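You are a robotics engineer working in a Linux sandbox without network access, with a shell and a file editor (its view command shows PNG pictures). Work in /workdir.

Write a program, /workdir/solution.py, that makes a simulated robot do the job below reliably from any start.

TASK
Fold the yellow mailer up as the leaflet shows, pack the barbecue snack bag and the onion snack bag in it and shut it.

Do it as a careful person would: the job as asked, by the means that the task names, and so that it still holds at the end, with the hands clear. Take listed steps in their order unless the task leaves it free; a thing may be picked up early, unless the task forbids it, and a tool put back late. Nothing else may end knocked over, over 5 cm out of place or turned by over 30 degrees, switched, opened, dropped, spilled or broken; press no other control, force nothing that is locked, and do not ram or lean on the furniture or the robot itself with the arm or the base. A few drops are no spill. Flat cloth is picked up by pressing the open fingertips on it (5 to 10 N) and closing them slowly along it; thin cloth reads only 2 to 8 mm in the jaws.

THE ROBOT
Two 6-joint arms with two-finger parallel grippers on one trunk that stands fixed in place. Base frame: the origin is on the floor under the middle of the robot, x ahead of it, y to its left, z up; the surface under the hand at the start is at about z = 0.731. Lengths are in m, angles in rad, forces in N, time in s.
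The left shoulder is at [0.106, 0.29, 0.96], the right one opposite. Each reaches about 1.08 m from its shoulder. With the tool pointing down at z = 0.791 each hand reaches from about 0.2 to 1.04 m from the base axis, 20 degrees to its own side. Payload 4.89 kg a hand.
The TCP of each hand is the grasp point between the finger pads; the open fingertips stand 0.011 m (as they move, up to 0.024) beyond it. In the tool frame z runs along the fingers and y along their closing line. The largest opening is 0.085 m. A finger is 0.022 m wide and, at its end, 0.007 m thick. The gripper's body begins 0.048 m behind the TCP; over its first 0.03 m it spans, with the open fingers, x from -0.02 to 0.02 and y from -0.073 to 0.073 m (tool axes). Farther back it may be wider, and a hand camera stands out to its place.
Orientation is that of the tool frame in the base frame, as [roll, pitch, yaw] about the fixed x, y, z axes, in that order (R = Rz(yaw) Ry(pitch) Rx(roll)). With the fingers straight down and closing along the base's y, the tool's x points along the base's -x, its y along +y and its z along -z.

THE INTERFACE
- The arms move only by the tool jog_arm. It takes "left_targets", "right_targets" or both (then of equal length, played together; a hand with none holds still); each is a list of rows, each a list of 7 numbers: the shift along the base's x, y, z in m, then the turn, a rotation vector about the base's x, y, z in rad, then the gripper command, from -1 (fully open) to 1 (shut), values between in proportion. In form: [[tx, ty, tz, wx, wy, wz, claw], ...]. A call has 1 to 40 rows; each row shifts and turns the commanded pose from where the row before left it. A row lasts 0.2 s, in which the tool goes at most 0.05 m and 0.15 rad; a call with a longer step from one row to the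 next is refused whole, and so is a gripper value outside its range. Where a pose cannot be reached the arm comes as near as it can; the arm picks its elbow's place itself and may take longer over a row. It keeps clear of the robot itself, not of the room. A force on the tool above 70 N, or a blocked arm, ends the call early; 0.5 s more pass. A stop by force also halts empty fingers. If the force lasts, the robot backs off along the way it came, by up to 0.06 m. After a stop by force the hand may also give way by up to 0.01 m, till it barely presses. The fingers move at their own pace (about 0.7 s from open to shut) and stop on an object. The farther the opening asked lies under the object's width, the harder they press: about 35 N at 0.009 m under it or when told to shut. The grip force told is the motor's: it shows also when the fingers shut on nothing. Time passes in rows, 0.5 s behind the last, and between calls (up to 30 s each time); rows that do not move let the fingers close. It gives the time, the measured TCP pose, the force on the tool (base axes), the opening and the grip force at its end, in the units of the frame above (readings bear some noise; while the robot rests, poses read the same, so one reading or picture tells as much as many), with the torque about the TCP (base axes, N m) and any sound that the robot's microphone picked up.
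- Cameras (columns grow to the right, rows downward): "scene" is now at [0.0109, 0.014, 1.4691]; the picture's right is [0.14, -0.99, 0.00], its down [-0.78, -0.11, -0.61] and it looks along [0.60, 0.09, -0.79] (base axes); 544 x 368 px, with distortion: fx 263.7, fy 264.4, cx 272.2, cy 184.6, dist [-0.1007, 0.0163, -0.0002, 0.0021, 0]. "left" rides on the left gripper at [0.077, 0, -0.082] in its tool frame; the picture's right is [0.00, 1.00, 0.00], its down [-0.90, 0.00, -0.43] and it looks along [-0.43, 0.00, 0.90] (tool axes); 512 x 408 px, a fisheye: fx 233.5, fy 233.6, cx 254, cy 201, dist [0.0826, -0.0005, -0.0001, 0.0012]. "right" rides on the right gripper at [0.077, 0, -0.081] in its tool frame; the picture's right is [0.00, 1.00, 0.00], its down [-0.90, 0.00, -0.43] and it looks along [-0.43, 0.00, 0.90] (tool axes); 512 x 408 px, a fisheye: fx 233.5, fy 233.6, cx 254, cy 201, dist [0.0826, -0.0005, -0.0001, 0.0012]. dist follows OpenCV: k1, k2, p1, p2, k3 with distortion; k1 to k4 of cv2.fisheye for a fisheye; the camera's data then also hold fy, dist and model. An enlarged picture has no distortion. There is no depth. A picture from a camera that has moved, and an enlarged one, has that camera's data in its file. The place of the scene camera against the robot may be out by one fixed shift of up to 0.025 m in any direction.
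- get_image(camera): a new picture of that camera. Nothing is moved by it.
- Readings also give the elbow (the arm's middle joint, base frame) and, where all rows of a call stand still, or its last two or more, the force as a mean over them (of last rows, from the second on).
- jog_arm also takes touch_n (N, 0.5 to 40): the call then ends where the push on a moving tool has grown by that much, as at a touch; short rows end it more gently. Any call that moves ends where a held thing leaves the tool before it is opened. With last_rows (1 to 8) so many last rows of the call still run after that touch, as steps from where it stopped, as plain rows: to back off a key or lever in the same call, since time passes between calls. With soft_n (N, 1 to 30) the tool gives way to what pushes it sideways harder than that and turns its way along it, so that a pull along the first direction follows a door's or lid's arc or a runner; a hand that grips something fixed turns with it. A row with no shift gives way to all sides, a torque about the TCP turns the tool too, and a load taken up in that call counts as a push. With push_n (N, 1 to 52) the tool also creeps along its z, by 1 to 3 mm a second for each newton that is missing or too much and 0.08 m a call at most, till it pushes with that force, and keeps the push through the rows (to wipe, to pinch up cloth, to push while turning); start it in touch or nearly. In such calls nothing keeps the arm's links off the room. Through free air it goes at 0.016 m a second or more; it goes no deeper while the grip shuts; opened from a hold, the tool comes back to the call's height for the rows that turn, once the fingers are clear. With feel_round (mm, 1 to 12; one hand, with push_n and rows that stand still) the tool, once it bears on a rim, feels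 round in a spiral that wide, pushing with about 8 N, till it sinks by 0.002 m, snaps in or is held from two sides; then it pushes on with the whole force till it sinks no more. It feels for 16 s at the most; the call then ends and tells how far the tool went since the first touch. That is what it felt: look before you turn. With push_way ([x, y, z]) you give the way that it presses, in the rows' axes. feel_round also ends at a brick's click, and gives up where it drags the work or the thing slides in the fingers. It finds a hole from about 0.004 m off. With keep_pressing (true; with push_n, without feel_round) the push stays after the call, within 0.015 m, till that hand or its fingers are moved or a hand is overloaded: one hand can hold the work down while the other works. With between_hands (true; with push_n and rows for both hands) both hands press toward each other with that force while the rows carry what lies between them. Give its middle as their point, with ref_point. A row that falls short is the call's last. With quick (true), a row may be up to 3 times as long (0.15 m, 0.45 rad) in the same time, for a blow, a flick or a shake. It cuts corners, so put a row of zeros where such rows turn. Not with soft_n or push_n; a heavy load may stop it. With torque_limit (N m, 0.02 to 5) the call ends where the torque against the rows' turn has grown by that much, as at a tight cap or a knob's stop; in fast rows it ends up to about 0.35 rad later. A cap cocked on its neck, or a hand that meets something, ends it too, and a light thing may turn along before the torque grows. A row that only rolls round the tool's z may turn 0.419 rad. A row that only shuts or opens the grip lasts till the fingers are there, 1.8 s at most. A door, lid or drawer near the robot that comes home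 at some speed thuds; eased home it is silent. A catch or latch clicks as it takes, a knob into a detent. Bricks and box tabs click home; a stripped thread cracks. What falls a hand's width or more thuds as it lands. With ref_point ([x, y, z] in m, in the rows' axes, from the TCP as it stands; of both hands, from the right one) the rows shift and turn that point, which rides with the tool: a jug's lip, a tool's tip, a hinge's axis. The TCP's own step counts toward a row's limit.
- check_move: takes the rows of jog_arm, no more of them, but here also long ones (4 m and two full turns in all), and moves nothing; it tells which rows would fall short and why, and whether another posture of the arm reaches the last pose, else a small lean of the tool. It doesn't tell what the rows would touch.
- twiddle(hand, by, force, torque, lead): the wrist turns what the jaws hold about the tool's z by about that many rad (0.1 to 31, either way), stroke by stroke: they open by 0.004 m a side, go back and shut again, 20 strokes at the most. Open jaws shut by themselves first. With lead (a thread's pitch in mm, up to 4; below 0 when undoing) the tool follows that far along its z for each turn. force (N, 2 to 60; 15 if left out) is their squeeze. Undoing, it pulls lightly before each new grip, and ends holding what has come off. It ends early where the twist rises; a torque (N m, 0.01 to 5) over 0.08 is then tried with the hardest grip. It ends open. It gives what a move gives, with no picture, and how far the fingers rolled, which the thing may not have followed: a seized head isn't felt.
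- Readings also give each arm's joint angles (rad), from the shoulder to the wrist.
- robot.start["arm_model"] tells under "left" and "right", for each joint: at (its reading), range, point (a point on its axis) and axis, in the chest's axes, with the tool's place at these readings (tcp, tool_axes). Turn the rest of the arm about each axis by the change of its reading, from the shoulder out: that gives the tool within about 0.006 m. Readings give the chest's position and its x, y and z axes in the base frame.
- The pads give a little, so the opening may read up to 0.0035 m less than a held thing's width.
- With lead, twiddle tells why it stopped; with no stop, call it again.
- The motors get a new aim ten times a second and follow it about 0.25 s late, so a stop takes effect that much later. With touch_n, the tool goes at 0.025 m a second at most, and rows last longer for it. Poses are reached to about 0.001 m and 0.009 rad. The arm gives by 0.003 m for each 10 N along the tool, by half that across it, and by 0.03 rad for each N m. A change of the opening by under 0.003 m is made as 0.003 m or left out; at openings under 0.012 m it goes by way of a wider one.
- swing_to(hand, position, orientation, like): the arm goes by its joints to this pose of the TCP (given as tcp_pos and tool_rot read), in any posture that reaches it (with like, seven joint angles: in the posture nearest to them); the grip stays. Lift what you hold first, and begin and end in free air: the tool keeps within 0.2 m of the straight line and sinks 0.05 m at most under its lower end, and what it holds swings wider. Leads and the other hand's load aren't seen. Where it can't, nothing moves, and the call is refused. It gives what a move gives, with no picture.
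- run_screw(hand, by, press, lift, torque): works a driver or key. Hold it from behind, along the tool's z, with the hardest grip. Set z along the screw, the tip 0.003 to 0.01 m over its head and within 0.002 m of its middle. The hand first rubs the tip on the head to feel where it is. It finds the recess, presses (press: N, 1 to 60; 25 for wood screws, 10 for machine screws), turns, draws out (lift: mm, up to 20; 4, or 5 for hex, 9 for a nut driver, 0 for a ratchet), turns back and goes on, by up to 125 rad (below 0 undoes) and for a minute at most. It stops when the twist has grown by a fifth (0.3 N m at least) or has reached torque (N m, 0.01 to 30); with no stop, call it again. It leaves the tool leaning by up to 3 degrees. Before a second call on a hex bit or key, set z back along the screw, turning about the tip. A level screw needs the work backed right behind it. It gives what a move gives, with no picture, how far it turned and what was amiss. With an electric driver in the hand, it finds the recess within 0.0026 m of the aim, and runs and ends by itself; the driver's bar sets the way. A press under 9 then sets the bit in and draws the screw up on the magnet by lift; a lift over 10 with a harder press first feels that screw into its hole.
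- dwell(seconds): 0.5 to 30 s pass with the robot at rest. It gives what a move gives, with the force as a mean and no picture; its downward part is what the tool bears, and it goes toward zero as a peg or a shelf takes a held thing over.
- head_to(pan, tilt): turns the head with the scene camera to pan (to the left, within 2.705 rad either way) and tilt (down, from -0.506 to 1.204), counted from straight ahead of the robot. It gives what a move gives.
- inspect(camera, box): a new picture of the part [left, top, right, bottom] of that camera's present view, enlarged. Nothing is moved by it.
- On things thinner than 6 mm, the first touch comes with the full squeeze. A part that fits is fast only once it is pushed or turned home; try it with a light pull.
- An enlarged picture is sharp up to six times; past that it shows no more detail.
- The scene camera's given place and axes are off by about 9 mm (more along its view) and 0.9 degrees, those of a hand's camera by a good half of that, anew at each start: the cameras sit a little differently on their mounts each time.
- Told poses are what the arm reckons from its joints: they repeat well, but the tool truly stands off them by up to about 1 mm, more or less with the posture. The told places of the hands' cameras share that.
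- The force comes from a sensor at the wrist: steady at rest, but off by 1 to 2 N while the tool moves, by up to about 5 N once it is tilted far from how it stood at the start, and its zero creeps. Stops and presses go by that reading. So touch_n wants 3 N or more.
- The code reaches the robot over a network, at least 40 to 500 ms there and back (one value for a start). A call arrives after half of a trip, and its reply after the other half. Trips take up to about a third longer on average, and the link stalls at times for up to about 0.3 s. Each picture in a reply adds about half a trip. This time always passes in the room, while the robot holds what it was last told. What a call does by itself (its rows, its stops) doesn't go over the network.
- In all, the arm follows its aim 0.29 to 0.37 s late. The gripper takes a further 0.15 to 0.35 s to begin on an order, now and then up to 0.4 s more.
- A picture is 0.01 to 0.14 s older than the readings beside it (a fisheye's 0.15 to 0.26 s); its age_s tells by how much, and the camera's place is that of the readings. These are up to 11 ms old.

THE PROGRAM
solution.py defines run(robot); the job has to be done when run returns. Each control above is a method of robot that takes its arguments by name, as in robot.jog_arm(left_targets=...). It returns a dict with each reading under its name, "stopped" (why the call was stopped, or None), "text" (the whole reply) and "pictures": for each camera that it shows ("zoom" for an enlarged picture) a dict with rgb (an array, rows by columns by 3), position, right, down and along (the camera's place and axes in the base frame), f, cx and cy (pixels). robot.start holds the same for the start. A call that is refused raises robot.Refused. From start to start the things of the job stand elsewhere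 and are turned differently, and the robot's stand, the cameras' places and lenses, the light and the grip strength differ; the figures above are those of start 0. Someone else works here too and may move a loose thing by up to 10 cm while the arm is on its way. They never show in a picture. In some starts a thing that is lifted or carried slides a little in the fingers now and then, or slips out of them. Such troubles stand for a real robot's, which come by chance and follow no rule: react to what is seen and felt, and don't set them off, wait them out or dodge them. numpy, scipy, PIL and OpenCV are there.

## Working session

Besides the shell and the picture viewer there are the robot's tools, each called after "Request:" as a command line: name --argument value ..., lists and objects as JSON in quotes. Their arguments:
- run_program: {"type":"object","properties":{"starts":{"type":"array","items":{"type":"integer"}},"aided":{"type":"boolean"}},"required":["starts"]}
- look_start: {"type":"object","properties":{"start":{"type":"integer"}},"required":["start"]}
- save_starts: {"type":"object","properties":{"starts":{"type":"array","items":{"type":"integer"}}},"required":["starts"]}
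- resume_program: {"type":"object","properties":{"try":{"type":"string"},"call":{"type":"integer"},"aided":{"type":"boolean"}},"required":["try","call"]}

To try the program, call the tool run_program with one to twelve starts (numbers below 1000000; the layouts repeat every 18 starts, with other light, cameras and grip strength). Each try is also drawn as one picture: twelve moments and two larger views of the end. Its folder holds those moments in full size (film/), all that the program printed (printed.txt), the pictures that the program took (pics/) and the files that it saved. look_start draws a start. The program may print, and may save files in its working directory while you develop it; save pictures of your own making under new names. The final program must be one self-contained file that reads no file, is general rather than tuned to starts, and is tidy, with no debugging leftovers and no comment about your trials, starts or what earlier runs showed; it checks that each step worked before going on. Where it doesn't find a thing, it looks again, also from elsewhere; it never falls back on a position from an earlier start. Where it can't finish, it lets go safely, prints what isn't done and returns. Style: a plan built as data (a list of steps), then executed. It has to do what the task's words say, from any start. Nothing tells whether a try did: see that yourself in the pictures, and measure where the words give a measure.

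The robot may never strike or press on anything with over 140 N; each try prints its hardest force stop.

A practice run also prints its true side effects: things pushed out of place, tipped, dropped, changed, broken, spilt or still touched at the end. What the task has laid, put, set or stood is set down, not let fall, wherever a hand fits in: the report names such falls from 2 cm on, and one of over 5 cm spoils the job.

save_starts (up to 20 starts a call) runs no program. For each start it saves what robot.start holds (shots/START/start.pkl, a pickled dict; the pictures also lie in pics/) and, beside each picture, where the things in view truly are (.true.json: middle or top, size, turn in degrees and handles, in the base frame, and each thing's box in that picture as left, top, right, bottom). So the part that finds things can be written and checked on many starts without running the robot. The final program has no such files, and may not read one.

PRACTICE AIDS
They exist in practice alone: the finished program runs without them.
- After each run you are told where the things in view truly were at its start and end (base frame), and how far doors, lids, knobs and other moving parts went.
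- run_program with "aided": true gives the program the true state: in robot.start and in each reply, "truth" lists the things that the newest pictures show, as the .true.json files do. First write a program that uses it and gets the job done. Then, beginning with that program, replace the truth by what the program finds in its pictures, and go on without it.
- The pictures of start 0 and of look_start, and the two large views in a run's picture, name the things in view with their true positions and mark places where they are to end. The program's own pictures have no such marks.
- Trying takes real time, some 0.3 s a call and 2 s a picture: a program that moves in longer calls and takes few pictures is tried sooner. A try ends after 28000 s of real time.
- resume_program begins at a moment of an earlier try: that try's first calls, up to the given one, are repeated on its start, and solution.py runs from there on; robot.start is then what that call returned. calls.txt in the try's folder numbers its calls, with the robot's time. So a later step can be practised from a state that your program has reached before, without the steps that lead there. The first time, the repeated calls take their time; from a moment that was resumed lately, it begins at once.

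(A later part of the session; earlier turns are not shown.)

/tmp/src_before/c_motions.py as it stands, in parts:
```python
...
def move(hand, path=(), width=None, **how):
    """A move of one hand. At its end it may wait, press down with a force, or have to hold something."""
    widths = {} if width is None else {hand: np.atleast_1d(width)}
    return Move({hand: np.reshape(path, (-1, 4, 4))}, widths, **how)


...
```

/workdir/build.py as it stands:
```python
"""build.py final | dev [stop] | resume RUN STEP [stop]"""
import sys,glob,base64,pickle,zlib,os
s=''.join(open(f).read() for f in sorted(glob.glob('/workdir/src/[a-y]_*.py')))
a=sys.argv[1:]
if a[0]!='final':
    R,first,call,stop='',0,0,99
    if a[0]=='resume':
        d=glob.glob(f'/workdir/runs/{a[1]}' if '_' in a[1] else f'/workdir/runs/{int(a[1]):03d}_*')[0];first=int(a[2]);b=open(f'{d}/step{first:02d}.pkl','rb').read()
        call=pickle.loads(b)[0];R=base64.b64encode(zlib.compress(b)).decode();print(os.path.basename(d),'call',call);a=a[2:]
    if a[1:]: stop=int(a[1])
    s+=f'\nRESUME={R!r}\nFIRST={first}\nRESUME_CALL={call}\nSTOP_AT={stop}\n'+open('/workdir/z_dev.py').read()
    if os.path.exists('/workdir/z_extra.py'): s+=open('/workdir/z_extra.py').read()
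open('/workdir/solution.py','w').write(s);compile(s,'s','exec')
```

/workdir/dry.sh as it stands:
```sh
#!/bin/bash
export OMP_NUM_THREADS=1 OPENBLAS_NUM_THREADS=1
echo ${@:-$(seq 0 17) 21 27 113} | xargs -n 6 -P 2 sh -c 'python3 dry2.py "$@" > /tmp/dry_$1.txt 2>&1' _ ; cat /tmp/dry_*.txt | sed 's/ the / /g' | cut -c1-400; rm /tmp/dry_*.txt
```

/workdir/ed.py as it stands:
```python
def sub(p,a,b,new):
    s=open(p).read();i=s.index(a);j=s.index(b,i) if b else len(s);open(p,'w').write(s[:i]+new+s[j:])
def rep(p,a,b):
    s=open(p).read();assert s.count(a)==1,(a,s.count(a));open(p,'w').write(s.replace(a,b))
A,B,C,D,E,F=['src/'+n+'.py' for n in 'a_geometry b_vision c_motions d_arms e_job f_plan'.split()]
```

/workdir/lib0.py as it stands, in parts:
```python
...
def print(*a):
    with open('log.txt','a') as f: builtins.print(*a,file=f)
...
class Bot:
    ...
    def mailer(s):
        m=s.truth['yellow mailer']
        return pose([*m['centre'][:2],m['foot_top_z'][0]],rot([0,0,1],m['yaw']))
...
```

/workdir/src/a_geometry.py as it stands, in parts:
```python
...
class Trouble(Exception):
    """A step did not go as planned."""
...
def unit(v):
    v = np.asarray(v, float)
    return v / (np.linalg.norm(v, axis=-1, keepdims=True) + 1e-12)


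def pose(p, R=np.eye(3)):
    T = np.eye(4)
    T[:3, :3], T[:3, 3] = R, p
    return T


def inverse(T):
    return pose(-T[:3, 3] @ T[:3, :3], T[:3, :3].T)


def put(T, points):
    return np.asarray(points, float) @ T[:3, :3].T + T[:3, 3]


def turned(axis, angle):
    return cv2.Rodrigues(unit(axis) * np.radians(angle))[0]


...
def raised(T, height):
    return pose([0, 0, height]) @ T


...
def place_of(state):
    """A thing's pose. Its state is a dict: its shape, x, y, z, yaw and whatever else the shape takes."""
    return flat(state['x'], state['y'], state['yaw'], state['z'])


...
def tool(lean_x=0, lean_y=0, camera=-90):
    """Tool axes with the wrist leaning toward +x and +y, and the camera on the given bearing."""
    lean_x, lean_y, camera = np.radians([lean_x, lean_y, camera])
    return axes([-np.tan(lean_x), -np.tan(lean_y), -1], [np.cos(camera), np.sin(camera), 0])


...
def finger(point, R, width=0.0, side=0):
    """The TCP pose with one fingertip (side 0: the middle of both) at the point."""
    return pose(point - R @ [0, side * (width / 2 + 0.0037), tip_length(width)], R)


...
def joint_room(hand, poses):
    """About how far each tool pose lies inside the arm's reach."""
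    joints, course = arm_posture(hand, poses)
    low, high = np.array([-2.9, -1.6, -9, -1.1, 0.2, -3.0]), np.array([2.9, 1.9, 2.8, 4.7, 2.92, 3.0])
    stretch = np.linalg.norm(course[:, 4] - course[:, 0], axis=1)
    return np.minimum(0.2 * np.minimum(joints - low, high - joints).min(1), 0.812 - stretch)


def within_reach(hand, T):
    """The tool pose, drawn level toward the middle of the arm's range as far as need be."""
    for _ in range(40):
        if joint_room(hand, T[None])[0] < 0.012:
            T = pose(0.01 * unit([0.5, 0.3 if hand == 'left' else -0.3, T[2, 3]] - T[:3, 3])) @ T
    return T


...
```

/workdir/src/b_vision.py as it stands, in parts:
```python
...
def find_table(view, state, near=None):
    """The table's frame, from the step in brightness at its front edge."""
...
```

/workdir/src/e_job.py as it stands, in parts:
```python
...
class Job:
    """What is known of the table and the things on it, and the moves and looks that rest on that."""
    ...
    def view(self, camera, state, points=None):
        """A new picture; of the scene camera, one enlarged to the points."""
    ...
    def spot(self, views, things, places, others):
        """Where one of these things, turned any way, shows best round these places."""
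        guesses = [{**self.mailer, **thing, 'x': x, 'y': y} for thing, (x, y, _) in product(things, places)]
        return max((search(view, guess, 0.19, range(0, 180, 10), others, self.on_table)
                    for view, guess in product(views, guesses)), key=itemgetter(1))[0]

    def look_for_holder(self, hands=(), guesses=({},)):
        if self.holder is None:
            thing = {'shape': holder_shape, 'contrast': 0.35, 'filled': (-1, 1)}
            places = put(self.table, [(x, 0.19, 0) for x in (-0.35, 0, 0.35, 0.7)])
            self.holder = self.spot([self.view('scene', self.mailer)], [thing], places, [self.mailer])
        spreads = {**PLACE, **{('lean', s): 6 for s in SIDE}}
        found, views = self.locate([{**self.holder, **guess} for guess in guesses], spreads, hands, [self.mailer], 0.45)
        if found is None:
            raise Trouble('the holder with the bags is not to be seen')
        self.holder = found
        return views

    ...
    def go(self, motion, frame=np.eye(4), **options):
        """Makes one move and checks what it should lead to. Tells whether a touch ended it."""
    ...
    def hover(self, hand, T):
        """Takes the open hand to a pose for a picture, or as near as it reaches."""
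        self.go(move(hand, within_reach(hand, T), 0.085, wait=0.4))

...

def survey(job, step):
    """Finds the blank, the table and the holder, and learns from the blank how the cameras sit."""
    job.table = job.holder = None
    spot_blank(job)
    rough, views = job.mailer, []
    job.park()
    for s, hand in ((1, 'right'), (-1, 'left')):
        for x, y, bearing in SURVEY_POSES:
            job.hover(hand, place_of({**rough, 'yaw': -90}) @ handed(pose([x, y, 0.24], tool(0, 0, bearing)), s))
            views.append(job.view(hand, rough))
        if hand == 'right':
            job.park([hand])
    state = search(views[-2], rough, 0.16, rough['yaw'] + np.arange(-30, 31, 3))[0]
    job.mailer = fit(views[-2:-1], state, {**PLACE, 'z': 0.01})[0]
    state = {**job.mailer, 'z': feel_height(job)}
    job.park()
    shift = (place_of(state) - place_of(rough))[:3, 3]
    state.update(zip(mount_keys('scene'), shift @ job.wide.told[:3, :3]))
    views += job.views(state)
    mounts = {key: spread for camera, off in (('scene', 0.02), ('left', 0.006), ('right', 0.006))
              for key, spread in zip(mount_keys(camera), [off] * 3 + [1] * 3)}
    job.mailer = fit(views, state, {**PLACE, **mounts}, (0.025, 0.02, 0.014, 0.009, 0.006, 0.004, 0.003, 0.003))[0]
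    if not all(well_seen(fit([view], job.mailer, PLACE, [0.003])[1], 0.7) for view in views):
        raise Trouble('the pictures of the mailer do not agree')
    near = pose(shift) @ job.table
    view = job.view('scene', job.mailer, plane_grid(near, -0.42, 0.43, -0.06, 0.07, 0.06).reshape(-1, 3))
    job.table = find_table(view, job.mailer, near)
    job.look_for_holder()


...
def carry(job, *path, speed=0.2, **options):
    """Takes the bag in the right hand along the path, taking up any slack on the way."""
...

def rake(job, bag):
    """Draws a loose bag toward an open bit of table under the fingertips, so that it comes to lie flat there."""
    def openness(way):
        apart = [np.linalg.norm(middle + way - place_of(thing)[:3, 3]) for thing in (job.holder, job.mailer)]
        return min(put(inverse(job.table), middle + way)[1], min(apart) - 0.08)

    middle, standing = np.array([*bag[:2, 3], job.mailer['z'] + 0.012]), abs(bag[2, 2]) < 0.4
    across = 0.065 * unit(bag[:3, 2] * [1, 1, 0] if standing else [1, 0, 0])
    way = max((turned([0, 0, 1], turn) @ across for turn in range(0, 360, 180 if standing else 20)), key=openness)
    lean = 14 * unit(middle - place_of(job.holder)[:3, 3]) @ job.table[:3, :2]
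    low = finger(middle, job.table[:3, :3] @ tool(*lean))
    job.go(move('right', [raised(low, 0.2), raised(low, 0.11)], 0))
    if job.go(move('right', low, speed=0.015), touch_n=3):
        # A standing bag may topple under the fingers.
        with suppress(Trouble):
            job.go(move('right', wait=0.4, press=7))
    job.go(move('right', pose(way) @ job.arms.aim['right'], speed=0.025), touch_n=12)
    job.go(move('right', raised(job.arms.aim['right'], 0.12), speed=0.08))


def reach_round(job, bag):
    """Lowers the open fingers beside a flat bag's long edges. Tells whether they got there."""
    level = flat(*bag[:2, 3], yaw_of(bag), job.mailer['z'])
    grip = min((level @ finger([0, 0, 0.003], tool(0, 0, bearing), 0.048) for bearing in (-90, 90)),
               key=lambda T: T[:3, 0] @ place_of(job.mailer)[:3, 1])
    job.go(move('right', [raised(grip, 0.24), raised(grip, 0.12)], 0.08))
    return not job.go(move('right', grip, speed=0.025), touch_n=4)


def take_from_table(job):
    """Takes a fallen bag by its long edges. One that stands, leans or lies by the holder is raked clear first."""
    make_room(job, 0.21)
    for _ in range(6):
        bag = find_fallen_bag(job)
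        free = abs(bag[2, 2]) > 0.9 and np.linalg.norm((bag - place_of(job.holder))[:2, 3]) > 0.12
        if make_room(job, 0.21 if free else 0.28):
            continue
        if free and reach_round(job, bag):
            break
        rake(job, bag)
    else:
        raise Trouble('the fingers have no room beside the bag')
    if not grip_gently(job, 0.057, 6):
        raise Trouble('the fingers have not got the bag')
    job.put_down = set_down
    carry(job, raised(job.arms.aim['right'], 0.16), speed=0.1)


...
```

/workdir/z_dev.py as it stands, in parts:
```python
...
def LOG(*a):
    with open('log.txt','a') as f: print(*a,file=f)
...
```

```bash
cd /workdir && python3 - <<'E'
exec(open('ed.py').read())
sub(E,"def rake(job, bag):","def reach_round",'''def rake(job, bag):
    """Draws a loose bag toward an open bit of table under the fingertips, so that it comes to lie flat there."""
    def openness(way):
        apart = [np.linalg.norm(middle + way - place_of(thing)[:3, 3]) for thing in (job.holder, job.mailer)]
        reach = joint_room('right', (pose(way) @ low)[None])[0]
        return min(put(inverse(job.table), middle + way)[1], min(apart) - 0.08, 3 * reach)

    middle, standing = np.array([*bag[:2, 3], job.mailer['z'] + 0.012]), abs(bag[2, 2]) < 0.4
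    lean = 14 * unit(middle - place_of(job.holder)[:3, 3]) @ job.table[:3, :2]
    low = finger(middle, job.table[:3, :3] @ tool(*lean))
    across = 0.065 * unit(bag[:3, 2] * [1, 1, 0] if standing else [1, 0, 0])
    way = max((turned([0, 0, 1], turn) @ across for turn in range(0, 360, 180 if standing else 20)), key=openness)
    job.go(move('right', [within_reach('right', raised(low, 0.2)), raised(low, 0.11)], 0))
    if job.go(move('right', low, speed=0.015), touch_n=3):
        # A standing bag may topple under the fingers.
        with suppress(Trouble):
            job.go(move('right', wait=0.4, press=7))
    job.go(move('right', pose(way) @ job.arms.aim['right'], speed=0.025), touch_n=12)
    job.go(move('right', within_reach('right', raised(job.arms.aim['right'], 0.12)), speed=0.08))


''')
rep(E,"job.go(move('right', [raised(grip, 0.24), raised(grip, 0.12)], 0.08))","job.go(move('right', [within_reach('right', raised(grip, 0.24)), raised(grip, 0.12)], 0.08))")
rep(E,"carry(job, raised(job.arms.aim['right'], 0.16), speed=0.1)","carry(job, within_reach('right', raised(job.arms.aim['right'], 0.16)), speed=0.1)")
rep(E,"""        if self.holder is None:
            thing = {'shape': holder_shape, 'contrast': 0.35, 'filled': (-1, 1)}
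            places = put(self.table, [(x, 0.19, 0) for x in (-0.35, 0, 0.35, 0.7)])
            self.holder = self.spot([self.view('scene', self.mailer)], [thing], places, [self.mailer])
""","")
rep(E,'''def survey(job, step):''','''def spot_holder(job):
    """Finds the holder with the scene camera or, failing that, with the right hand's from along the table."""
    thing = {'shape': holder_shape, 'contrast': 0.35, 'filled': (-1, 1)}
    places = put(job.table, [(x, 0.19, 0) for x in (-0.35, 0, 0.35, 0.7)])
    for x in (None, 0.35, 0.6, 0.1):
        hands = [] if x is None else ['right']
        if hands:
            job.hover('right', job.table @ pose([x, 0.17, 0.28], tool()))
        job.holder = job.spot([job.view('right' if hands else 'scene', job.mailer)], [thing], places, [job.mailer])
        with suppress(Trouble):
            job.look_for_holder(hands)
            return
    raise Trouble('the holder with the bags is nowhere to be seen')


def survey(job, step):''')
rep(E,"""    job.table = find_table(view, job.mailer, near)
    job.look_for_holder()
""","""    job.table = find_table(view, job.mailer, near)
    spot_holder(job)
""")
rep(E,"    job.table = job.holder = None\n","    job.table = None\n")
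E
cat > z_extra.py <<'E'


_lfh0=Job.look_for_holder
def _lfh(job,hands=(),*a):
    if not hands: raise Trouble('staged')
    LOG('   * guess',put(inverse(job.table),place_of(job.holder)[:3,3]),job.holder['yaw'])
    return _lfh0(job,hands,*a)
Job.look_for_holder=_lfh
E
python3 build.py dev 1
```

```text
(no output)
```

Request:
run_program --starts '[4,8,12,14,15]' --aided true

```text
start 4: the program ran to its end; ended at 52 s after 32 calls; force stops 0; side effects: none; picture: runs/092_start4/film.png
truly, at the start (base frame, m): yellow mailer middle [0.637, 0.327, 0.727], turned -80.0 degrees; barbecue snack bag middle [0.721, -0.083, 0.793], turned 37.0 degrees; yellow mailer inside top [0.641, 0.327, 0.728], turned -80.0 degrees; onion snack bag middle [0.682, -0.03, 0.793], turned 37.0 degrees; yellow mailer left outer wall middle [0.615, 0.447, 0.727], turned to -0.0 degrees (shut 90.0, open 0.0); yellow mailer left front ear middle [0.528, 0.417, 0.727], turned to -0.0 degrees (shut 90.0, open 0.0); yellow mailer left wall top middle [0.608, 0.484, 0.727], turned to 0.0 degrees (shut 90.0, open 0.0); yellow mailer left inner wall middle [0.601, 0.521, 0.727], turned to 0.0 degrees (shut 90.0, open 0.0); yellow mailer front wall middle [0.547, 0.31, 0.727], turned to 0.0 degrees (shut 90.0, open 0.0); yellow mailer left back ear middle [0.706, 0.449, 0.727], turned to 0.0 degrees (shut 90.0, open 0.0); yellow mailer back wall middle [0.727, 0.343, 0.727], turned to -0.0 degrees (shut 90.0, open 0.0); wooden bag holder middle [0.702, -0.056, 0.75], turned 37.0 degrees; yellow mailer left lid wing middle [0.798, 0.463, 0.727], turned to 0.0 degrees (shut 90.0, open 0.0); yellow mailer right front ear middle [0.567, 0.204, 0.727], turned to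 -0.0 degrees (shut 90.0, open 0.0); yellow mailer right outer wall middle [0.659, 0.207, 0.727], turned to -0.0 degrees (shut 90.0, open 0.0); yellow mailer lid middle [0.817, 0.359, 0.727], turned to 0.0 degrees (shut 90.0, open 0.0)
truly, at the end (base frame, m): yellow mailer middle [0.637, 0.327, 0.727], turned -80.0 degrees; barbecue snack bag middle [0.721, -0.083, 0.793], turned 37.0 degrees; yellow mailer inside top [0.641, 0.327, 0.728], turned -80.0 degrees; onion snack bag middle [0.682, -0.03, 0.793], turned 37.0 degrees; wooden bag holder middle [0.702, -0.056, 0.75], turned 37.0 degrees; yellow mailer left inner wall middle [0.601, 0.521, 0.727], turned to -0.0 degrees (shut 90.0, open 0.0); yellow mailer right inner wall middle [0.672, 0.132, 0.727], turned to -0.0 degrees (shut 90.0, open 0.0); yellow mailer left wall top middle [0.608, 0.484, 0.727], turned to -0.0 degrees (shut 90.0, open 0.0); yellow mailer left front ear middle [0.528, 0.417, 0.727], turned to 0.0 degrees (shut 90.0, open 0.0); yellow mailer right wall top middle [0.665, 0.169, 0.727], turned to -0.0 degrees (shut 90.0, open 0.0); yellow mailer left outer wall middle [0.615, 0.447, 0.727], turned to 0.0 degrees (shut 90.0, open 0.0); yellow mailer right front ear middle [0.567, 0.204, 0.727], turned to 0.0 degrees (shut 90.0, open 0.0); yellow mailer right outer wall middle [0.659, 0.207, 0.727], turned to 0.0 degrees (shut 90.0, open 0.0); yellow mailer left back ear middle [0.706, 0.449, 0.727], turned to 0.0 degrees (shut 90.0, open 0.0); yellow mailer front wall middle [0.547, 0.31, 0.727], turned to 0.0 degrees (shut 90.0, open 0.0); yellow mailer right back ear middle [0.745, 0.236, 0.727], turned to 0.0 degrees (shut 90.0, open 0.0)
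truly, parts that move: yellow mailer left outer wall turns from 90 (shut) to 0 (open) degrees: -0 at the start, -0 to -0 on the way, 0 at the end; yellow mailer left front ear turns from 90 (shut) to 0 (open) degrees: -0 at the start, -0 to -0 on the way, 0 at the end; yellow mailer left wall top turns from 90 (shut) to 0 (open) degrees: 0 at the start, 0 to 0 on the way, -0 at the end; yellow mailer left inner wall turns from 90 (shut) to 0 (open) degrees: 0 at the start, 0 to 0 on the way, -0 at the end; yellow mailer front wall turns from 90 (shut) to 0 (open) degrees: 0 at the start, 0 to 0 on the way, 0 at the end; yellow mailer left back ear turns from 90 (shut) to 0 (open) degrees: 0 at the start, 0 to 0 on the way, 0 at the end; yellow mailer back wall turns from 90 (shut) to 0 (open) degrees: -0 at the start, -0 to -0 on the way, -0 at the end; yellow mailer left lid wing turns from 90 (shut) to 0 (open) degrees: 0 at the start, 0 to 0 on the way, 0 at the end

start 8: the program ran to its end; ended at 54 s after 32 calls; force stops 0; side effects: none; picture: runs/092_start8/film.png
truly, at the start (base frame, m): yellow mailer middle [0.79, 0.194, 0.731], turned -140.0 degrees; barbecue snack bag middle [0.678, -0.162, 0.797], turned 135.0 degrees; yellow mailer inside top [0.792, 0.191, 0.732], turned -140.0 degrees; onion snack bag middle [0.631, -0.209, 0.797], turned 135.0 degrees; yellow mailer front wall middle [0.731, 0.265, 0.731], turned to 0.0 degrees (shut 90.0, open 0.0); yellow mailer left front ear middle [0.815, 0.333, 0.731], turned to -0.0 degrees (shut 90.0, open 0.0); wooden bag holder middle [0.655, -0.185, 0.754], turned 135.0 degrees; yellow mailer right front ear middle [0.649, 0.194, 0.731], turned to -0.0 degrees (shut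 90.0, open 0.0); yellow mailer left outer wall middle [0.883, 0.273, 0.731], turned to -0.0 degrees (shut 90.0, open 0.0); bag spout middle [0.801, -0.423, 0.763], turned -100.0 degrees; yellow mailer left wall top middle [0.913, 0.297, 0.731], turned to 0.0 degrees (shut 90.0, open 0.0); yellow mailer left inner wall middle [0.942, 0.322, 0.731], turned to 0.0 degrees (shut 90.0, open 0.0); yellow mailer right outer wall middle [0.696, 0.116, 0.731], turned to -0.0 degrees (shut 90.0, open 0.0); spacer sleeve middle [0.843, -0.501, 0.798], turned -100.0 degrees; yellow mailer left back ear middle [0.931, 0.195, 0.731], turned to 0.0 degrees (shut 90.0, open 0.0); yellow mailer back wall middle [0.849, 0.124, 0.731], turned to -0.0 degrees (shut 90.0, open 0.0)
truly, at the end (base frame, m): yellow mailer middle [0.79, 0.195, 0.731], turned -140.0 degrees; barbecue snack bag middle [0.678, -0.162, 0.797], turned 135.0 degrees; yellow mailer inside top [0.792, 0.191, 0.732], turned -140.0 degrees; onion snack bag middle [0.631, -0.209, 0.797], turned 135.0 degrees; wooden bag holder middle [0.655, -0.185, 0.754], turned 135.0 degrees; yellow mailer left front ear middle [0.815, 0.333, 0.731], turned to 0.0 degrees (shut 90.0, open 0.0); bag spout middle [0.801, -0.423, 0.763], turned -100.0 degrees; yellow mailer front wall middle [0.731, 0.265, 0.731], turned to 0.0 degrees (shut 90.0, open 0.0); yellow mailer left wall top middle [0.913, 0.297, 0.731], turned to -0.0 degrees (shut 90.0, open 0.0); yellow mailer left outer wall middle [0.883, 0.273, 0.731], turned to 0.0 degrees (shut 90.0, open 0.0); yellow mailer left inner wall middle [0.942, 0.322, 0.731], turned to 0.0 degrees (shut 90.0, open 0.0); spacer sleeve middle [0.843, -0.501, 0.798], turned -100.0 degrees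; yellow mailer right front ear middle [0.649, 0.194, 0.731], turned to 0.0 degrees (shut 90.0, open 0.0); yellow mailer right inner wall middle [0.638, 0.067, 0.731], turned to -0.0 degrees (shut 90.0, open 0.0); yellow mailer right lid wing middle [0.827, -0.013, 0.731], turned to 0.0 degrees (shut 90.0, open 0.0); yellow mailer right wall top middle [0.667, 0.092, 0.731], turned to -0.0 degrees (shut 90.0, open 0.0)
truly, parts that move: yellow mailer front wall turns from 90 (shut) to 0 (open) degrees: 0 at the start, 0 to 0 on the way, 0 at the end; yellow mailer left front ear turns from 90 (shut) to 0 (open) degrees: -0 at the start, -0 to -0 on the way, 0 at the end; yellow mailer right front ear turns from 90 (shut) to 0 (open) degrees: -0 at the start, -0 to -0 on the way, 0 at the end; yellow mailer left outer wall turns from 90 (shut) to 0 (open) degrees: -0 at the start, -0 to -0 on the way, 0 at the end; yellow mailer left wall top turns from 90 (shut) to 0 (open) degrees: 0 at the start, 0 to 0 on the way, -0 at the end; yellow mailer left inner wall turns from 90 (shut) to 0 (open) degrees: 0 at the start, 0 to 0 on the way, 0 at the end; yellow mailer right outer wall turns from 90 (shut) to 0 (open) degrees: -0 at the start, -0 to -0 on the way, -0 at the end; yellow mailer left back ear turns from 90 (shut) to 0 (open) degrees: 0 at the start, 0 to 0 on the way, 0 at the end

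start 12: the program ran to its end; ended at 51 s after 32 calls; force stops 0; side effects: none; picture: runs/092_start12/film.png
truly, at the start (base frame, m): yellow mailer middle [0.679, -0.007, 0.73], turned -142.0 degrees; barbecue snack bag middle [0.609, -0.357, 0.795], turned 64.0 degrees; yellow mailer inside top [0.681, -0.011, 0.731], turned -142.0 degrees; onion snack bag middle [0.55, -0.328, 0.795], turned 64.0 degrees; bag spout middle [0.716, -0.564, 0.762], turned -103.0 degrees; wooden bag holder middle [0.579, -0.342, 0.753], turned 64.0 degrees; yellow mailer front wall middle [0.623, 0.065, 0.73], turned to 0.0 degrees (shut 90.0, open 0.0); spacer sleeve middle [0.754, -0.645, 0.796], turned -103.0 degrees; yellow mailer right front ear middle [0.538, -0.002, 0.73], turned to -0.0 degrees (shut 90.0, open 0.0); yellow mailer left front ear middle [0.709, 0.13, 0.73], turned to -0.0 degrees (shut 90.0, open 0.0); yellow mailer right outer wall middle [0.582, -0.082, 0.73], turned to -0.0 degrees (shut 90.0, open 0.0); yellow mailer left outer wall middle [0.775, 0.067, 0.73], turned to -0.0 degrees (shut 90.0, open 0.0); yellow mailer right lid wing middle [0.708, -0.216, 0.73], turned to 0.0 degrees (shut 90.0, open 0.0); yellow mailer right wall top middle [0.552, -0.105, 0.73], turned to 0.0 degrees (shut 90.0, open 0.0); yellow mailer left wall top middle [0.806, 0.091, 0.73], turned to 0.0 degrees (shut 90.0, open 0.0); yellow mailer back wall middle [0.735, -0.08, 0.73], turned to -0.0 degrees (shut 90.0, open 0.0)
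truly, at the end (base frame, m): yellow mailer middle [0.679, -0.007, 0.73], turned -142.0 degrees; barbecue snack bag middle [0.609, -0.357, 0.795], turned 64.0 degrees; yellow mailer inside top [0.681, -0.011, 0.731], turned -142.0 degrees; onion snack bag middle [0.55, -0.328, 0.795], turned 64.0 degrees; wooden bag holder middle [0.579, -0.342, 0.753], turned 64.0 degrees; yellow mailer right inner wall middle [0.522, -0.128, 0.73], turned to 0.0 degrees (shut 90.0, open 0.0); yellow mailer right wall top middle [0.552, -0.105, 0.73], turned to 0.0 degrees (shut 90.0, open 0.0); yellow mailer left front ear middle [0.709, 0.13, 0.73], turned to -0.0 degrees (shut 90.0, open 0.0); yellow mailer right back ear middle [0.648, -0.145, 0.73], turned to 0.0 degrees (shut 90.0, open 0.0); yellow mailer right lid wing middle [0.708, -0.216, 0.73], turned to 0.0 degrees (shut 90.0, open 0.0); yellow mailer right outer wall middle [0.582, -0.082, 0.73], turned to -0.0 degrees (shut 90.0, open 0.0); yellow mailer front wall middle [0.623, 0.065, 0.73], turned to -0.0 degrees (shut 90.0, open 0.0); yellow mailer left inner wall middle [0.836, 0.114, 0.73], turned to 0.0 degrees (shut 90.0, open 0.0); yellow mailer left wall top middle [0.806, 0.091, 0.73], turned to 0.0 degrees (shut 90.0, open 0.0); yellow mailer left outer wall middle [0.775, 0.067, 0.73], turned to -0.0 degrees (shut 90.0, open 0.0); yellow mailer right front ear middle [0.538, -0.002, 0.73], turned to -0.0 degrees (shut 90.0, open 0.0)
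truly, parts that move: yellow mailer front wall turns from 90 (shut) to 0 (open) degrees: 0 at the start, 0 to 0 on the way, -0 at the end; yellow mailer right front ear turns from 90 (shut) to 0 (open) degrees: -0 at the start, -0 to -0 on the way, -0 at the end; yellow mailer left front ear turns from 90 (shut) to 0 (open) degrees: -0 at the start, -0 to -0 on the way, -0 at the end; yellow mailer right outer wall turns from 90 (shut) to 0 (open) degrees: -0 at the start, -0 to -0 on the way, -0 at the end; yellow mailer left outer wall turns from 90 (shut) to 0 (open) degrees: -0 at the start, -0 to -0 on the way, -0 at the end; yellow mailer right lid wing turns from 90 (shut) to 0 (open) degrees: 0 at the start, 0 to 0 on the way, 0 at the end; yellow mailer right wall top turns from 90 (shut) to 0 (open) degrees: 0 at the start, 0 to 0 on the way, 0 at the end; yellow mailer left wall top turns from 90 (shut) to 0 (open) degrees: 0 at the start, 0 to 0 on the way, 0 at the end

start 14: the program ran to its end; ended at 49 s after 32 calls; force stops 0; side effects: none; picture: runs/092_start14/film.png
truly, at the start (base frame, m): yellow mailer middle [0.515, 0.271, 0.724], turned -100.0 degrees; barbecue snack bag middle [0.529, -0.093, 0.79], turned -10.0 degrees; yellow mailer inside top [0.519, 0.271, 0.725], turned -100.0 degrees; onion snack bag middle [0.541, -0.028, 0.79], turned -10.0 degrees; yellow mailer left outer wall middle [0.537, 0.392, 0.724], turned to -0.0 degrees (shut 90.0, open 0.0); yellow mailer left wall top middle [0.544, 0.429, 0.724], turned to 0.0 degrees (shut 90.0, open 0.0); yellow mailer left back ear middle [0.623, 0.362, 0.724], turned to 0.0 degrees (shut 90.0, open 0.0); yellow mailer left front ear middle [0.446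, 0.394, 0.724], turned to -0.0 degrees (shut 90.0, open 0.0); yellow mailer left inner wall middle [0.55, 0.466, 0.724], turned to 0.0 degrees (shut 90.0, open 0.0); wooden bag holder middle [0.535, -0.061, 0.747], turned -10.0 degrees; yellow mailer back wall middle [0.606, 0.255, 0.724], turned to -0.0 degrees (shut 90.0, open 0.0); yellow mailer front wall middle [0.425, 0.288, 0.724], turned to 0.0 degrees (shut 90.0, open 0.0); yellow mailer left lid wing middle [0.714, 0.342, 0.724], turned to 0.0 degrees (shut 90.0, open 0.0); bag spout middle [0.735, -0.201, 0.756], turned -81.0 degrees; yellow mailer lid middle [0.695, 0.239, 0.724], turned to 0.0 degrees (shut 90.0, open 0.0); yellow mailer right outer wall middle [0.494, 0.151, 0.724], turned to -0.0 degrees (shut 90.0, open 0.0)
truly, at the end (base frame, m): yellow mailer middle [0.515, 0.271, 0.724], turned -100.0 degrees; barbecue snack bag middle [0.529, -0.093, 0.79], turned -10.0 degrees; yellow mailer inside top [0.519, 0.271, 0.725], turned -100.0 degrees; onion snack bag middle [0.541, -0.028, 0.79], turned -10.0 degrees; wooden bag holder middle [0.535, -0.061, 0.747], turned -10.0 degrees; yellow mailer right inner wall middle [0.48, 0.077, 0.724], turned to -0.0 degrees (shut 90.0, open 0.0); yellow mailer left front ear middle [0.446, 0.394, 0.724], turned to 0.0 degrees (shut 90.0, open 0.0); yellow mailer right wall top middle [0.487, 0.114, 0.724], turned to -0.0 degrees (shut 90.0, open 0.0); yellow mailer left inner wall middle [0.55, 0.466, 0.724], turned to -0.0 degrees (shut 90.0, open 0.0); yellow mailer left wall top middle [0.544, 0.429, 0.724], turned to -0.0 degrees (shut 90.0, open 0.0); yellow mailer right outer wall middle [0.494, 0.151, 0.724], turned to 0.0 degrees (shut 90.0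, open 0.0); yellow mailer left outer wall middle [0.537, 0.392, 0.724], turned to 0.0 degrees (shut 90.0, open 0.0); yellow mailer right back ear middle [0.585, 0.149, 0.724], turned to 0.0 degrees (shut 90.0, open 0.0); bag spout middle [0.735, -0.201, 0.756], turned -81.0 degrees; yellow mailer right front ear middle [0.407, 0.181, 0.724], turned to 0.0 degrees (shut 90.0, open 0.0); yellow mailer front wall middle [0.425, 0.288, 0.724], turned to -0.0 degrees (shut 90.0, open 0.0)
truly, parts that move: yellow mailer left outer wall turns from 90 (shut) to 0 (open) degrees: -0 at the start, -0 to -0 on the way, 0 at the end; yellow mailer left wall top turns from 90 (shut) to 0 (open) degrees: 0 at the start, 0 to 0 on the way, -0 at the end; yellow mailer left back ear turns from 90 (shut) to 0 (open) degrees: 0 at the start, 0 to 0 on the way, 0 at the end; yellow mailer left front ear turns from 90 (shut) to 0 (open) degrees: -0 at the start, -0 to -0 on the way, 0 at the end; yellow mailer left inner wall turns from 90 (shut) to 0 (open) degrees: 0 at the start, 0 to 0 on the way, -0 at the end; yellow mailer back wall turns from 90 (shut) to 0 (open) degrees: -0 at the start, -0 to -0 on the way, -0 at the end; yellow mailer front wall turns from 90 (shut) to 0 (open) degrees: 0 at the start, 0 to 0 on the way, -0 at the end; yellow mailer left lid wing turns from 90 (shut) to 0 (open) degrees: 0 at the start, 0 to 0 on the way, 0 at the end

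start 15: the program ran to its end; ended at 53 s after 32 calls; force stops 0; side effects: none; picture: runs/092_start15/film.png
truly, at the start (base frame, m): yellow mailer middle [0.639, 0.017, 0.722], turned -149.0 degrees; barbecue snack bag middle [0.455, -0.348, 0.788], turned -156.0 degrees; yellow mailer inside top [0.641, 0.013, 0.723], turned -149.0 degrees; onion snack bag middle [0.483, -0.408, 0.788], turned -156.0 degrees; bag spout middle [0.636, -0.582, 0.754], turned -105.0 degrees; spacer sleeve middle [0.671, -0.664, 0.789], turned -105.0 degrees; wooden bag holder middle [0.469, -0.378, 0.745], turned -156.0 degrees; yellow mailer front wall middle [0.591, 0.095, 0.722], turned to 0.0 degrees (shut 90.0, open 0.0); yellow mailer right front ear middle [0.499, 0.038, 0.722], turned to -0.0 degrees (shut 90.0, open 0.0); yellow mailer right outer wall middle [0.534, -0.047, 0.722], turned to -0.0 degrees (shut 90.0, open 0.0); yellow mailer left front ear middle [0.684, 0.15, 0.722], turned to -0.0 degrees (shut 90.0, open 0.0); yellow mailer right wall top middle [0.502, -0.066, 0.722], turned to 0.0 degrees (shut 90.0, open 0.0); yellow mailer left outer wall middle [0.743, 0.08, 0.722], turned to -0.0 degrees (shut 90.0, open 0.0); yellow mailer right inner wall middle [0.469, -0.086, 0.722], turned to 0.0 degrees (shut 90.0, open 0.0); spill dish middle [0.783, -0.652, 0.734], turned -105.0 degrees; yellow mailer back wall middle [0.687, -0.062, 0.722], turned to -0.0 degrees (shut 90.0, open 0.0)
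truly, at the end (base frame, m): yellow mailer middle [0.639, 0.017, 0.722], turned -149.0 degrees; barbecue snack bag middle [0.455, -0.348, 0.788], turned -156.0 degrees; yellow mailer inside top [0.641, 0.013, 0.723], turned -149.0 degrees; onion snack bag middle [0.483, -0.408, 0.788], turned -156.0 degrees; wooden bag holder middle [0.469, -0.378, 0.745], turned -156.0 degrees; yellow mailer left front ear middle [0.684, 0.15, 0.722], turned to 0.0 degrees (shut 90.0, open 0.0); yellow mailer right inner wall middle [0.469, -0.086, 0.722], turned to 0.0 degrees (shut 90.0, open 0.0); yellow mailer right lid wing middle [0.644, -0.194, 0.722], turned to 0.0 degrees (shut 90.0, open 0.0); yellow mailer right back ear middle [0.593, -0.117, 0.722], turned to 0.0 degrees (shut 90.0, open 0.0); yellow mailer right wall top middle [0.502, -0.066, 0.722], turned to 0.0 degrees (shut 90.0, open 0.0); yellow mailer front wall middle [0.591, 0.095, 0.722], turned to 0.0 degrees (shut 90.0, open 0.0); yellow mailer right outer wall middle [0.534, -0.047, 0.722], turned to -0.0 degrees (shut 90.0, open 0.0); yellow mailer left wall top middle [0.776, 0.1, 0.722], turned to -0.0 degrees (shut 90.0, open 0.0); yellow mailer left outer wall middle [0.743, 0.08, 0.722], turned to 0.0 degrees (shut 90.0, open 0.0); yellow mailer left inner wall middle [0.808, 0.12, 0.722], turned to -0.0 degrees (shut 90.0, open 0.0); yellow mailer lid middle [0.734, -0.139, 0.722], turned to 0.0 degrees (shut 90.0, open 0.0)
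truly, parts that move: yellow mailer front wall turns from 90 (shut) to 0 (open) degrees: 0 at the start, 0 to 0 on the way, 0 at the end; yellow mailer right front ear turns from 90 (shut) to 0 (open) degrees: -0 at the start, -0 to -0 on the way, 0 at the end; yellow mailer right outer wall turns from 90 (shut) to 0 (open) degrees: -0 at the start, -0 to -0 on the way, -0 at the end; yellow mailer left front ear turns from 90 (shut) to 0 (open) degrees: -0 at the start, -0 to -0 on the way, 0 at the end; yellow mailer right wall top turns from 90 (shut) to 0 (open) degrees: 0 at the start, 0 to 0 on the way, 0 at the end; yellow mailer left outer wall turns from 90 (shut) to 0 (open) degrees: -0 at the start, -0 to -0 on the way, 0 at the end; yellow mailer right inner wall turns from 90 (shut) to 0 (open) degrees: 0 at the start, 0 to 0 on the way, 0 at the end; yellow mailer back wall turns from 90 (shut) to 0 (open) degrees: -0 at the start, -0 to -0 on the way, -0 at the end
```

```bash
cd /workdir && grep -h -e guess -e holder -e TROUBLE runs/092_*/log.txt; cp old/x_stances.py z_extra.py; sed -i 's/^NRE=3/NRE=2/' z_extra.py; python3 build.py resume 085_start215 9 11
```

```text
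   * guess [0.353 0.141 0.   ] 60
  look 28 t=48 holder  226/232 212/220 moved 13.0 err 0.2 0.6 -0.5 yaw -0.2 ('lean', -1)=-3 ('lean', 1)=7
   * guess [0.332 0.156 0.   ] 170
  look 28 t=46 holder  204/208 244/258 moved 1.7 err 0.8 1.6 0.4 yaw -0.3 ('lean', -1)=-3 ('lean', 1)=0
   * guess [0.442 0.111 0.   ] 20
  look 28 t=50 holder  187/195 283/289 moved 18.7 err 0.3 0.1 1.1 yaw 0.2 ('lean', -1)=-3 ('lean', 1)=-1
   * guess [0.388 0.178 0.   ] 40
  look 28 t=49 holder  151/202 263/275 moved 9.4 err -0.2 1.0 0.5 yaw -0.2 ('lean', -1)=-3 ('lean', 1)=-5
   * guess [0.413 0.132 0.   ] 130
  look 28 t=50 holder  184/222 226/233 moved 27.3 err 0.6 -1.3 0.1 yaw -0.0 ('lean', -1)=-2 ('lean', 1)=-1
085_start215 call 236
```

Request:
resume_program --try "085_start215" --call 236 --aided true

```text
start 215: the program ran to its end; ended at 1251 s after 461 calls; force stops 0; side effects: none; picture: runs/093_start215/film.png
truly, at the start (base frame, m): yellow mailer middle [0.522, 0.227, 0.741], turned -92.0 degrees; barbecue snack bag middle [0.494, -0.138, 0.807], turned -59.0 degrees; yellow mailer inside top [0.526, 0.227, 0.742], turned -92.0 degrees; onion snack bag middle [0.551, -0.105, 0.807], turned -59.0 degrees; wooden bag holder middle [0.522, -0.122, 0.764], turned -59.0 degrees; yellow mailer left back ear middle [0.616, 0.333, 0.741], turned to 0.0 degrees (shut 90.0, open 0.0); yellow mailer left lid wing middle [0.709, 0.326, 0.741], turned to 0.0 degrees (shut 90.0, open 0.0); yellow mailer left outer wall middle [0.526, 0.349, 0.741], turned to -0.0 degrees (shut 90.0, open 0.0); yellow mailer left wall top middle [0.527, 0.388, 0.741], turned to 0.0 degrees (shut 90.0, open 0.0); yellow mailer left inner wall middle [0.529, 0.425, 0.741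], turned to 0.0 degrees (shut 90.0, open 0.0); yellow mailer right inner wall middle [0.515, 0.029, 0.741], turned to 0.0 degrees (shut 90.0, open 0.0); yellow mailer back wall middle [0.614, 0.224, 0.741], turned to -0.0 degrees (shut 90.0, open 0.0); yellow mailer lid middle [0.705, 0.221, 0.741], turned to -0.0 degrees (shut 90.0, open 0.0); bag spout middle [0.722, -0.312, 0.773], turned -86.0 degrees; yellow mailer right wall top middle [0.517, 0.067, 0.741], turned to 0.0 degrees (shut 90.0, open 0.0); yellow mailer right back ear middle [0.609, 0.116, 0.741], turned to 0.0 degrees (shut 90.0, open 0.0)
truly, at the end (base frame, m): yellow mailer middle [0.501, 0.301, 0.741], turned -110.0 degrees; barbecue snack bag middle [0.505, 0.308, 0.755], turned -111.0 degrees; yellow mailer inside top [0.505, 0.3, 0.742], turned -110.0 degrees; onion snack bag middle [0.5, 0.293, 0.78], turned 69.0 degrees; wooden bag holder middle [0.523, -0.122, 0.764], turned -59.0 degrees; yellow mailer left wall top middle [0.53, 0.38, 0.813], turned to 89.5 degrees (shut 90.0, open 0.0); yellow mailer left lid wing middle [0.591, 0.38, 0.868], turned to -0.0 degrees (shut 90.0, open 0.0); yellow mailer left front ear middle [0.501, 0.39, 0.776], turned to 89.5 degrees (shut 90.0, open 0.0); yellow mailer right lid wing middle [0.519, 0.183, 0.868], turned to -0.0 degrees (shut 90.0, open 0.0); yellow mailer left outer wall middle [0.531, 0.382, 0.777], turned to 89.6 degrees (shut 90.0, open 0.0); yellow mailer left inner wall middle [0.529, 0.377, 0.778], turned to 90.0 degrees (shut 90.0, open 0.0); yellow mailer tuck flap middle [0.555, 0.281, 0.955], turned to 0.9 degrees (shut 90.0, open 0.0); yellow mailer left back ear middle [0.56, 0.369, 0.775], turned to 89.5 degrees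 (shut 90.0, open 0.0); yellow mailer front wall middle [0.448, 0.321, 0.777], turned to 89.3 degrees (shut 90.0, open 0.0); yellow mailer lid middle [0.555, 0.281, 0.868], turned to 0.0 degrees (shut 90.0, open 0.0); yellow mailer right wall top middle [0.472, 0.222, 0.813], turned to 88.5 degrees (shut 90.0, open 0.0)
truly, parts that move: yellow mailer left back ear turns from 90 (shut) to 0 (open) degrees: 0 at the start, -11.9 to 154.7 on the way, 89.5 at the end; yellow mailer left lid wing turns from 90 (shut) to 0 (open) degrees: 0 at the start, -0.1 to 0.3 on the way, -0 at the end; yellow mailer left outer wall turns from 90 (shut) to 0 (open) degrees: -0 at the start, -0 to 90.3 on the way, 89.6 at the end; yellow mailer left wall top turns from 90 (shut) to 0 (open) degrees: 0 at the start, 0 to 104 on the way, 89.5 at the end; yellow mailer left inner wall turns from 90 (shut) to 0 (open) degrees: 0 at the start, 0 to 103.6 on the way, 90 at the end; yellow mailer right inner wall turns from 90 (shut) to 0 (open) degrees: 0 at the start, 0 to 105.2 on the way, 90.9 at the end; yellow mailer back wall turns from 90 (shut) to 0 (open) degrees: -0 at the start, -0 to 146.4 on the way, 89.5 at the end; yellow mailer lid turns from 90 (shut) to 0 (open) degrees: -0 at the start, -0.2 to 12.7 on the way, 0 at the end
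pack the barbecue snack bag: the bag has slipped out
pack the barbecue snack bag: redropped
pack the barbecue snack bag: redropped
pack the barbecue snack bag: redropped
pack the onion snack bag: redropped
pack the onion snack bag: redropped
pack the onion snack bag: redropped
```

```bash
cd /workdir && grep -e '^   \*' -e TROUBLE -e BAGS $(ls -d runs/*|tail -1)/log.txt | cut -c1-120; rm z_extra.py; python3 build.py final && awk 'length>120' solution.py; python3 - <<'E'
import ast,re
s=open('/workdir/solution.py').read();t=ast.parse(s)
names=[n.name for n in ast.walk(t) if isinstance(n,(ast.FunctionDef,ast.ClassDef))]
names+=[x.id for n in t.body if isinstance(n,ast.Assign) for tg in n.targets for x in ast.walk(tg) if isinstance(x,ast.Name)]
names+=[a.asname or a.name for n in t.body if isinstance(n,(ast.Import,ast.ImportFrom)) for a in n.names]
print('unused',[n for n in set(names) if len(re.findall(r'\b'+n+r'\b',s))<2])
print(re.findall(r'open\(|pickle|truth|LOG',s))
E
./dry.sh | paste - - | wc -l; ./dry.sh | grep -i -e trouble -e error -e 'not done'; cp solution.py old/solution_094.py; cp -r src old/src_094
```

```text
TROUBLE 258 the bag has slipped out ['pack', 'take_from_holder', 'carry']
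   * left 285 box [220.  76.  32.] holder [118. -49.] edge 134 tilt 90
TROUBLE 285 redropped ['pack', 'lay_over', 'leave']
   * found 304 err [7. 1. 6.] up [ 0.6  -0.78  0.17] true z 32 tilt 90
   * found 321 err [ 5.  2. -1.] up [0.04 1.   0.  ] true z 32 tilt 90
   * raked 332 box [331. 123.  13.] holder [ 91. -27.] edge 127 tilt 90
   * found 340 err [ 3.  2. -6.] up [0.08 0.06 0.99] true z 13 tilt 90
   * raked 351 box [299. 105.  13.] holder [126. -41.] edge 123 tilt 90
   * found 359 err [ 4.  2. -5.] up [0.09 0.03 1.  ] true z 13 tilt 90
   * left 373 box [374.  99.  13.] holder [84. 22.] edge 87 tilt 90
TROUBLE 373 redropped ['pack', 'set_down', 'leave']
   * found 401 err [ 4.  1. -7.] up [0.07 0.06 1.  ] true z 13 tilt 90
   * raked 412 box [309.  66.  13.] holder [127.   1.] edge 85 tilt 90
   * found 420 err [ 4.  2. -6.] up [0.07 0.02 1.  ] true z 13 tilt 90
   * left 435 box [346.  73.  13.] holder [98. 26.] edge 76 tilt 90
TROUBLE 435 redropped ['pack', 'set_down', 'leave']
   * found 454 err [ 1.  0. -3.] up [-0.15  0.05  0.99] true z 13 tilt 90
   * raked 463 box [338.  73.  13.] holder [104.  20.] edge 79 tilt 90
   * found 471 err [ 2.  1. -3.] up [-0.1   0.04  0.99] true z 13 tilt 90
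   * raked 481 box [307.  74.  13.] holder [122.  -5.] edge 93 tilt 90
   * found 489 err [ 1.  1. -1.] up [-0.08  0.04  1.  ] true z 13 tilt 90
   * left 530 box [247.  84.  13.] holder [151. -60.] edge 129 tilt 90
TROUBLE 530 redropped ['pack', 'lay_over', 'leave']
   * found 549 err [ 1. -0. -2.] up [-0.02  0.09  1.  ] true z 13 tilt 90
   * left 563 box [350.  89.  13.] holder [84. 18.] edge 90 tilt 90
TROUBLE 563 redropped ['pack', 'set_down', 'leave']
   * found 582 err [ 4.  0. -9.] up [ 0.05 -0.06  1.  ] true z 13 tilt 90
   * raked 592 box [306.  67.  13.] holder [131.  -3.] edge 88 tilt 90
   * found 600 err [ 3.  2. -7.] up [ 0.07 -0.04  1.  ] true z 13 tilt 90
   * left 614 box [348.  80.  13.] holder [95. 22.] edge 82 tilt 90
TROUBLE 614 redropped ['pack', 'set_down', 'leave']
   * found 633 err [ 2. -1. -2.] up [-0.11 -0.    0.99] true z 13 tilt 90
   * raked 643 box [334.  73.  13.] holder [110.  15.] edge 82 tilt 90
   * found 651 err [ 2. -0. -3.] up [-0.11  0.05  0.99] true z 13 tilt 90
   * raked 661 box [308.  73.  13.] holder [126.  -5.] edge 93 tilt 90
   * found 669 err [ 1.  1. -3.] up [-0.07  0.09  0.99] true z 13 tilt 90
BAGS ('bar', array([-8.,  1., 15.]), -1, 90) ('oni', array([ 8.,  2., 40.]), -1, 90)
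unused ['run']
[]
21
```

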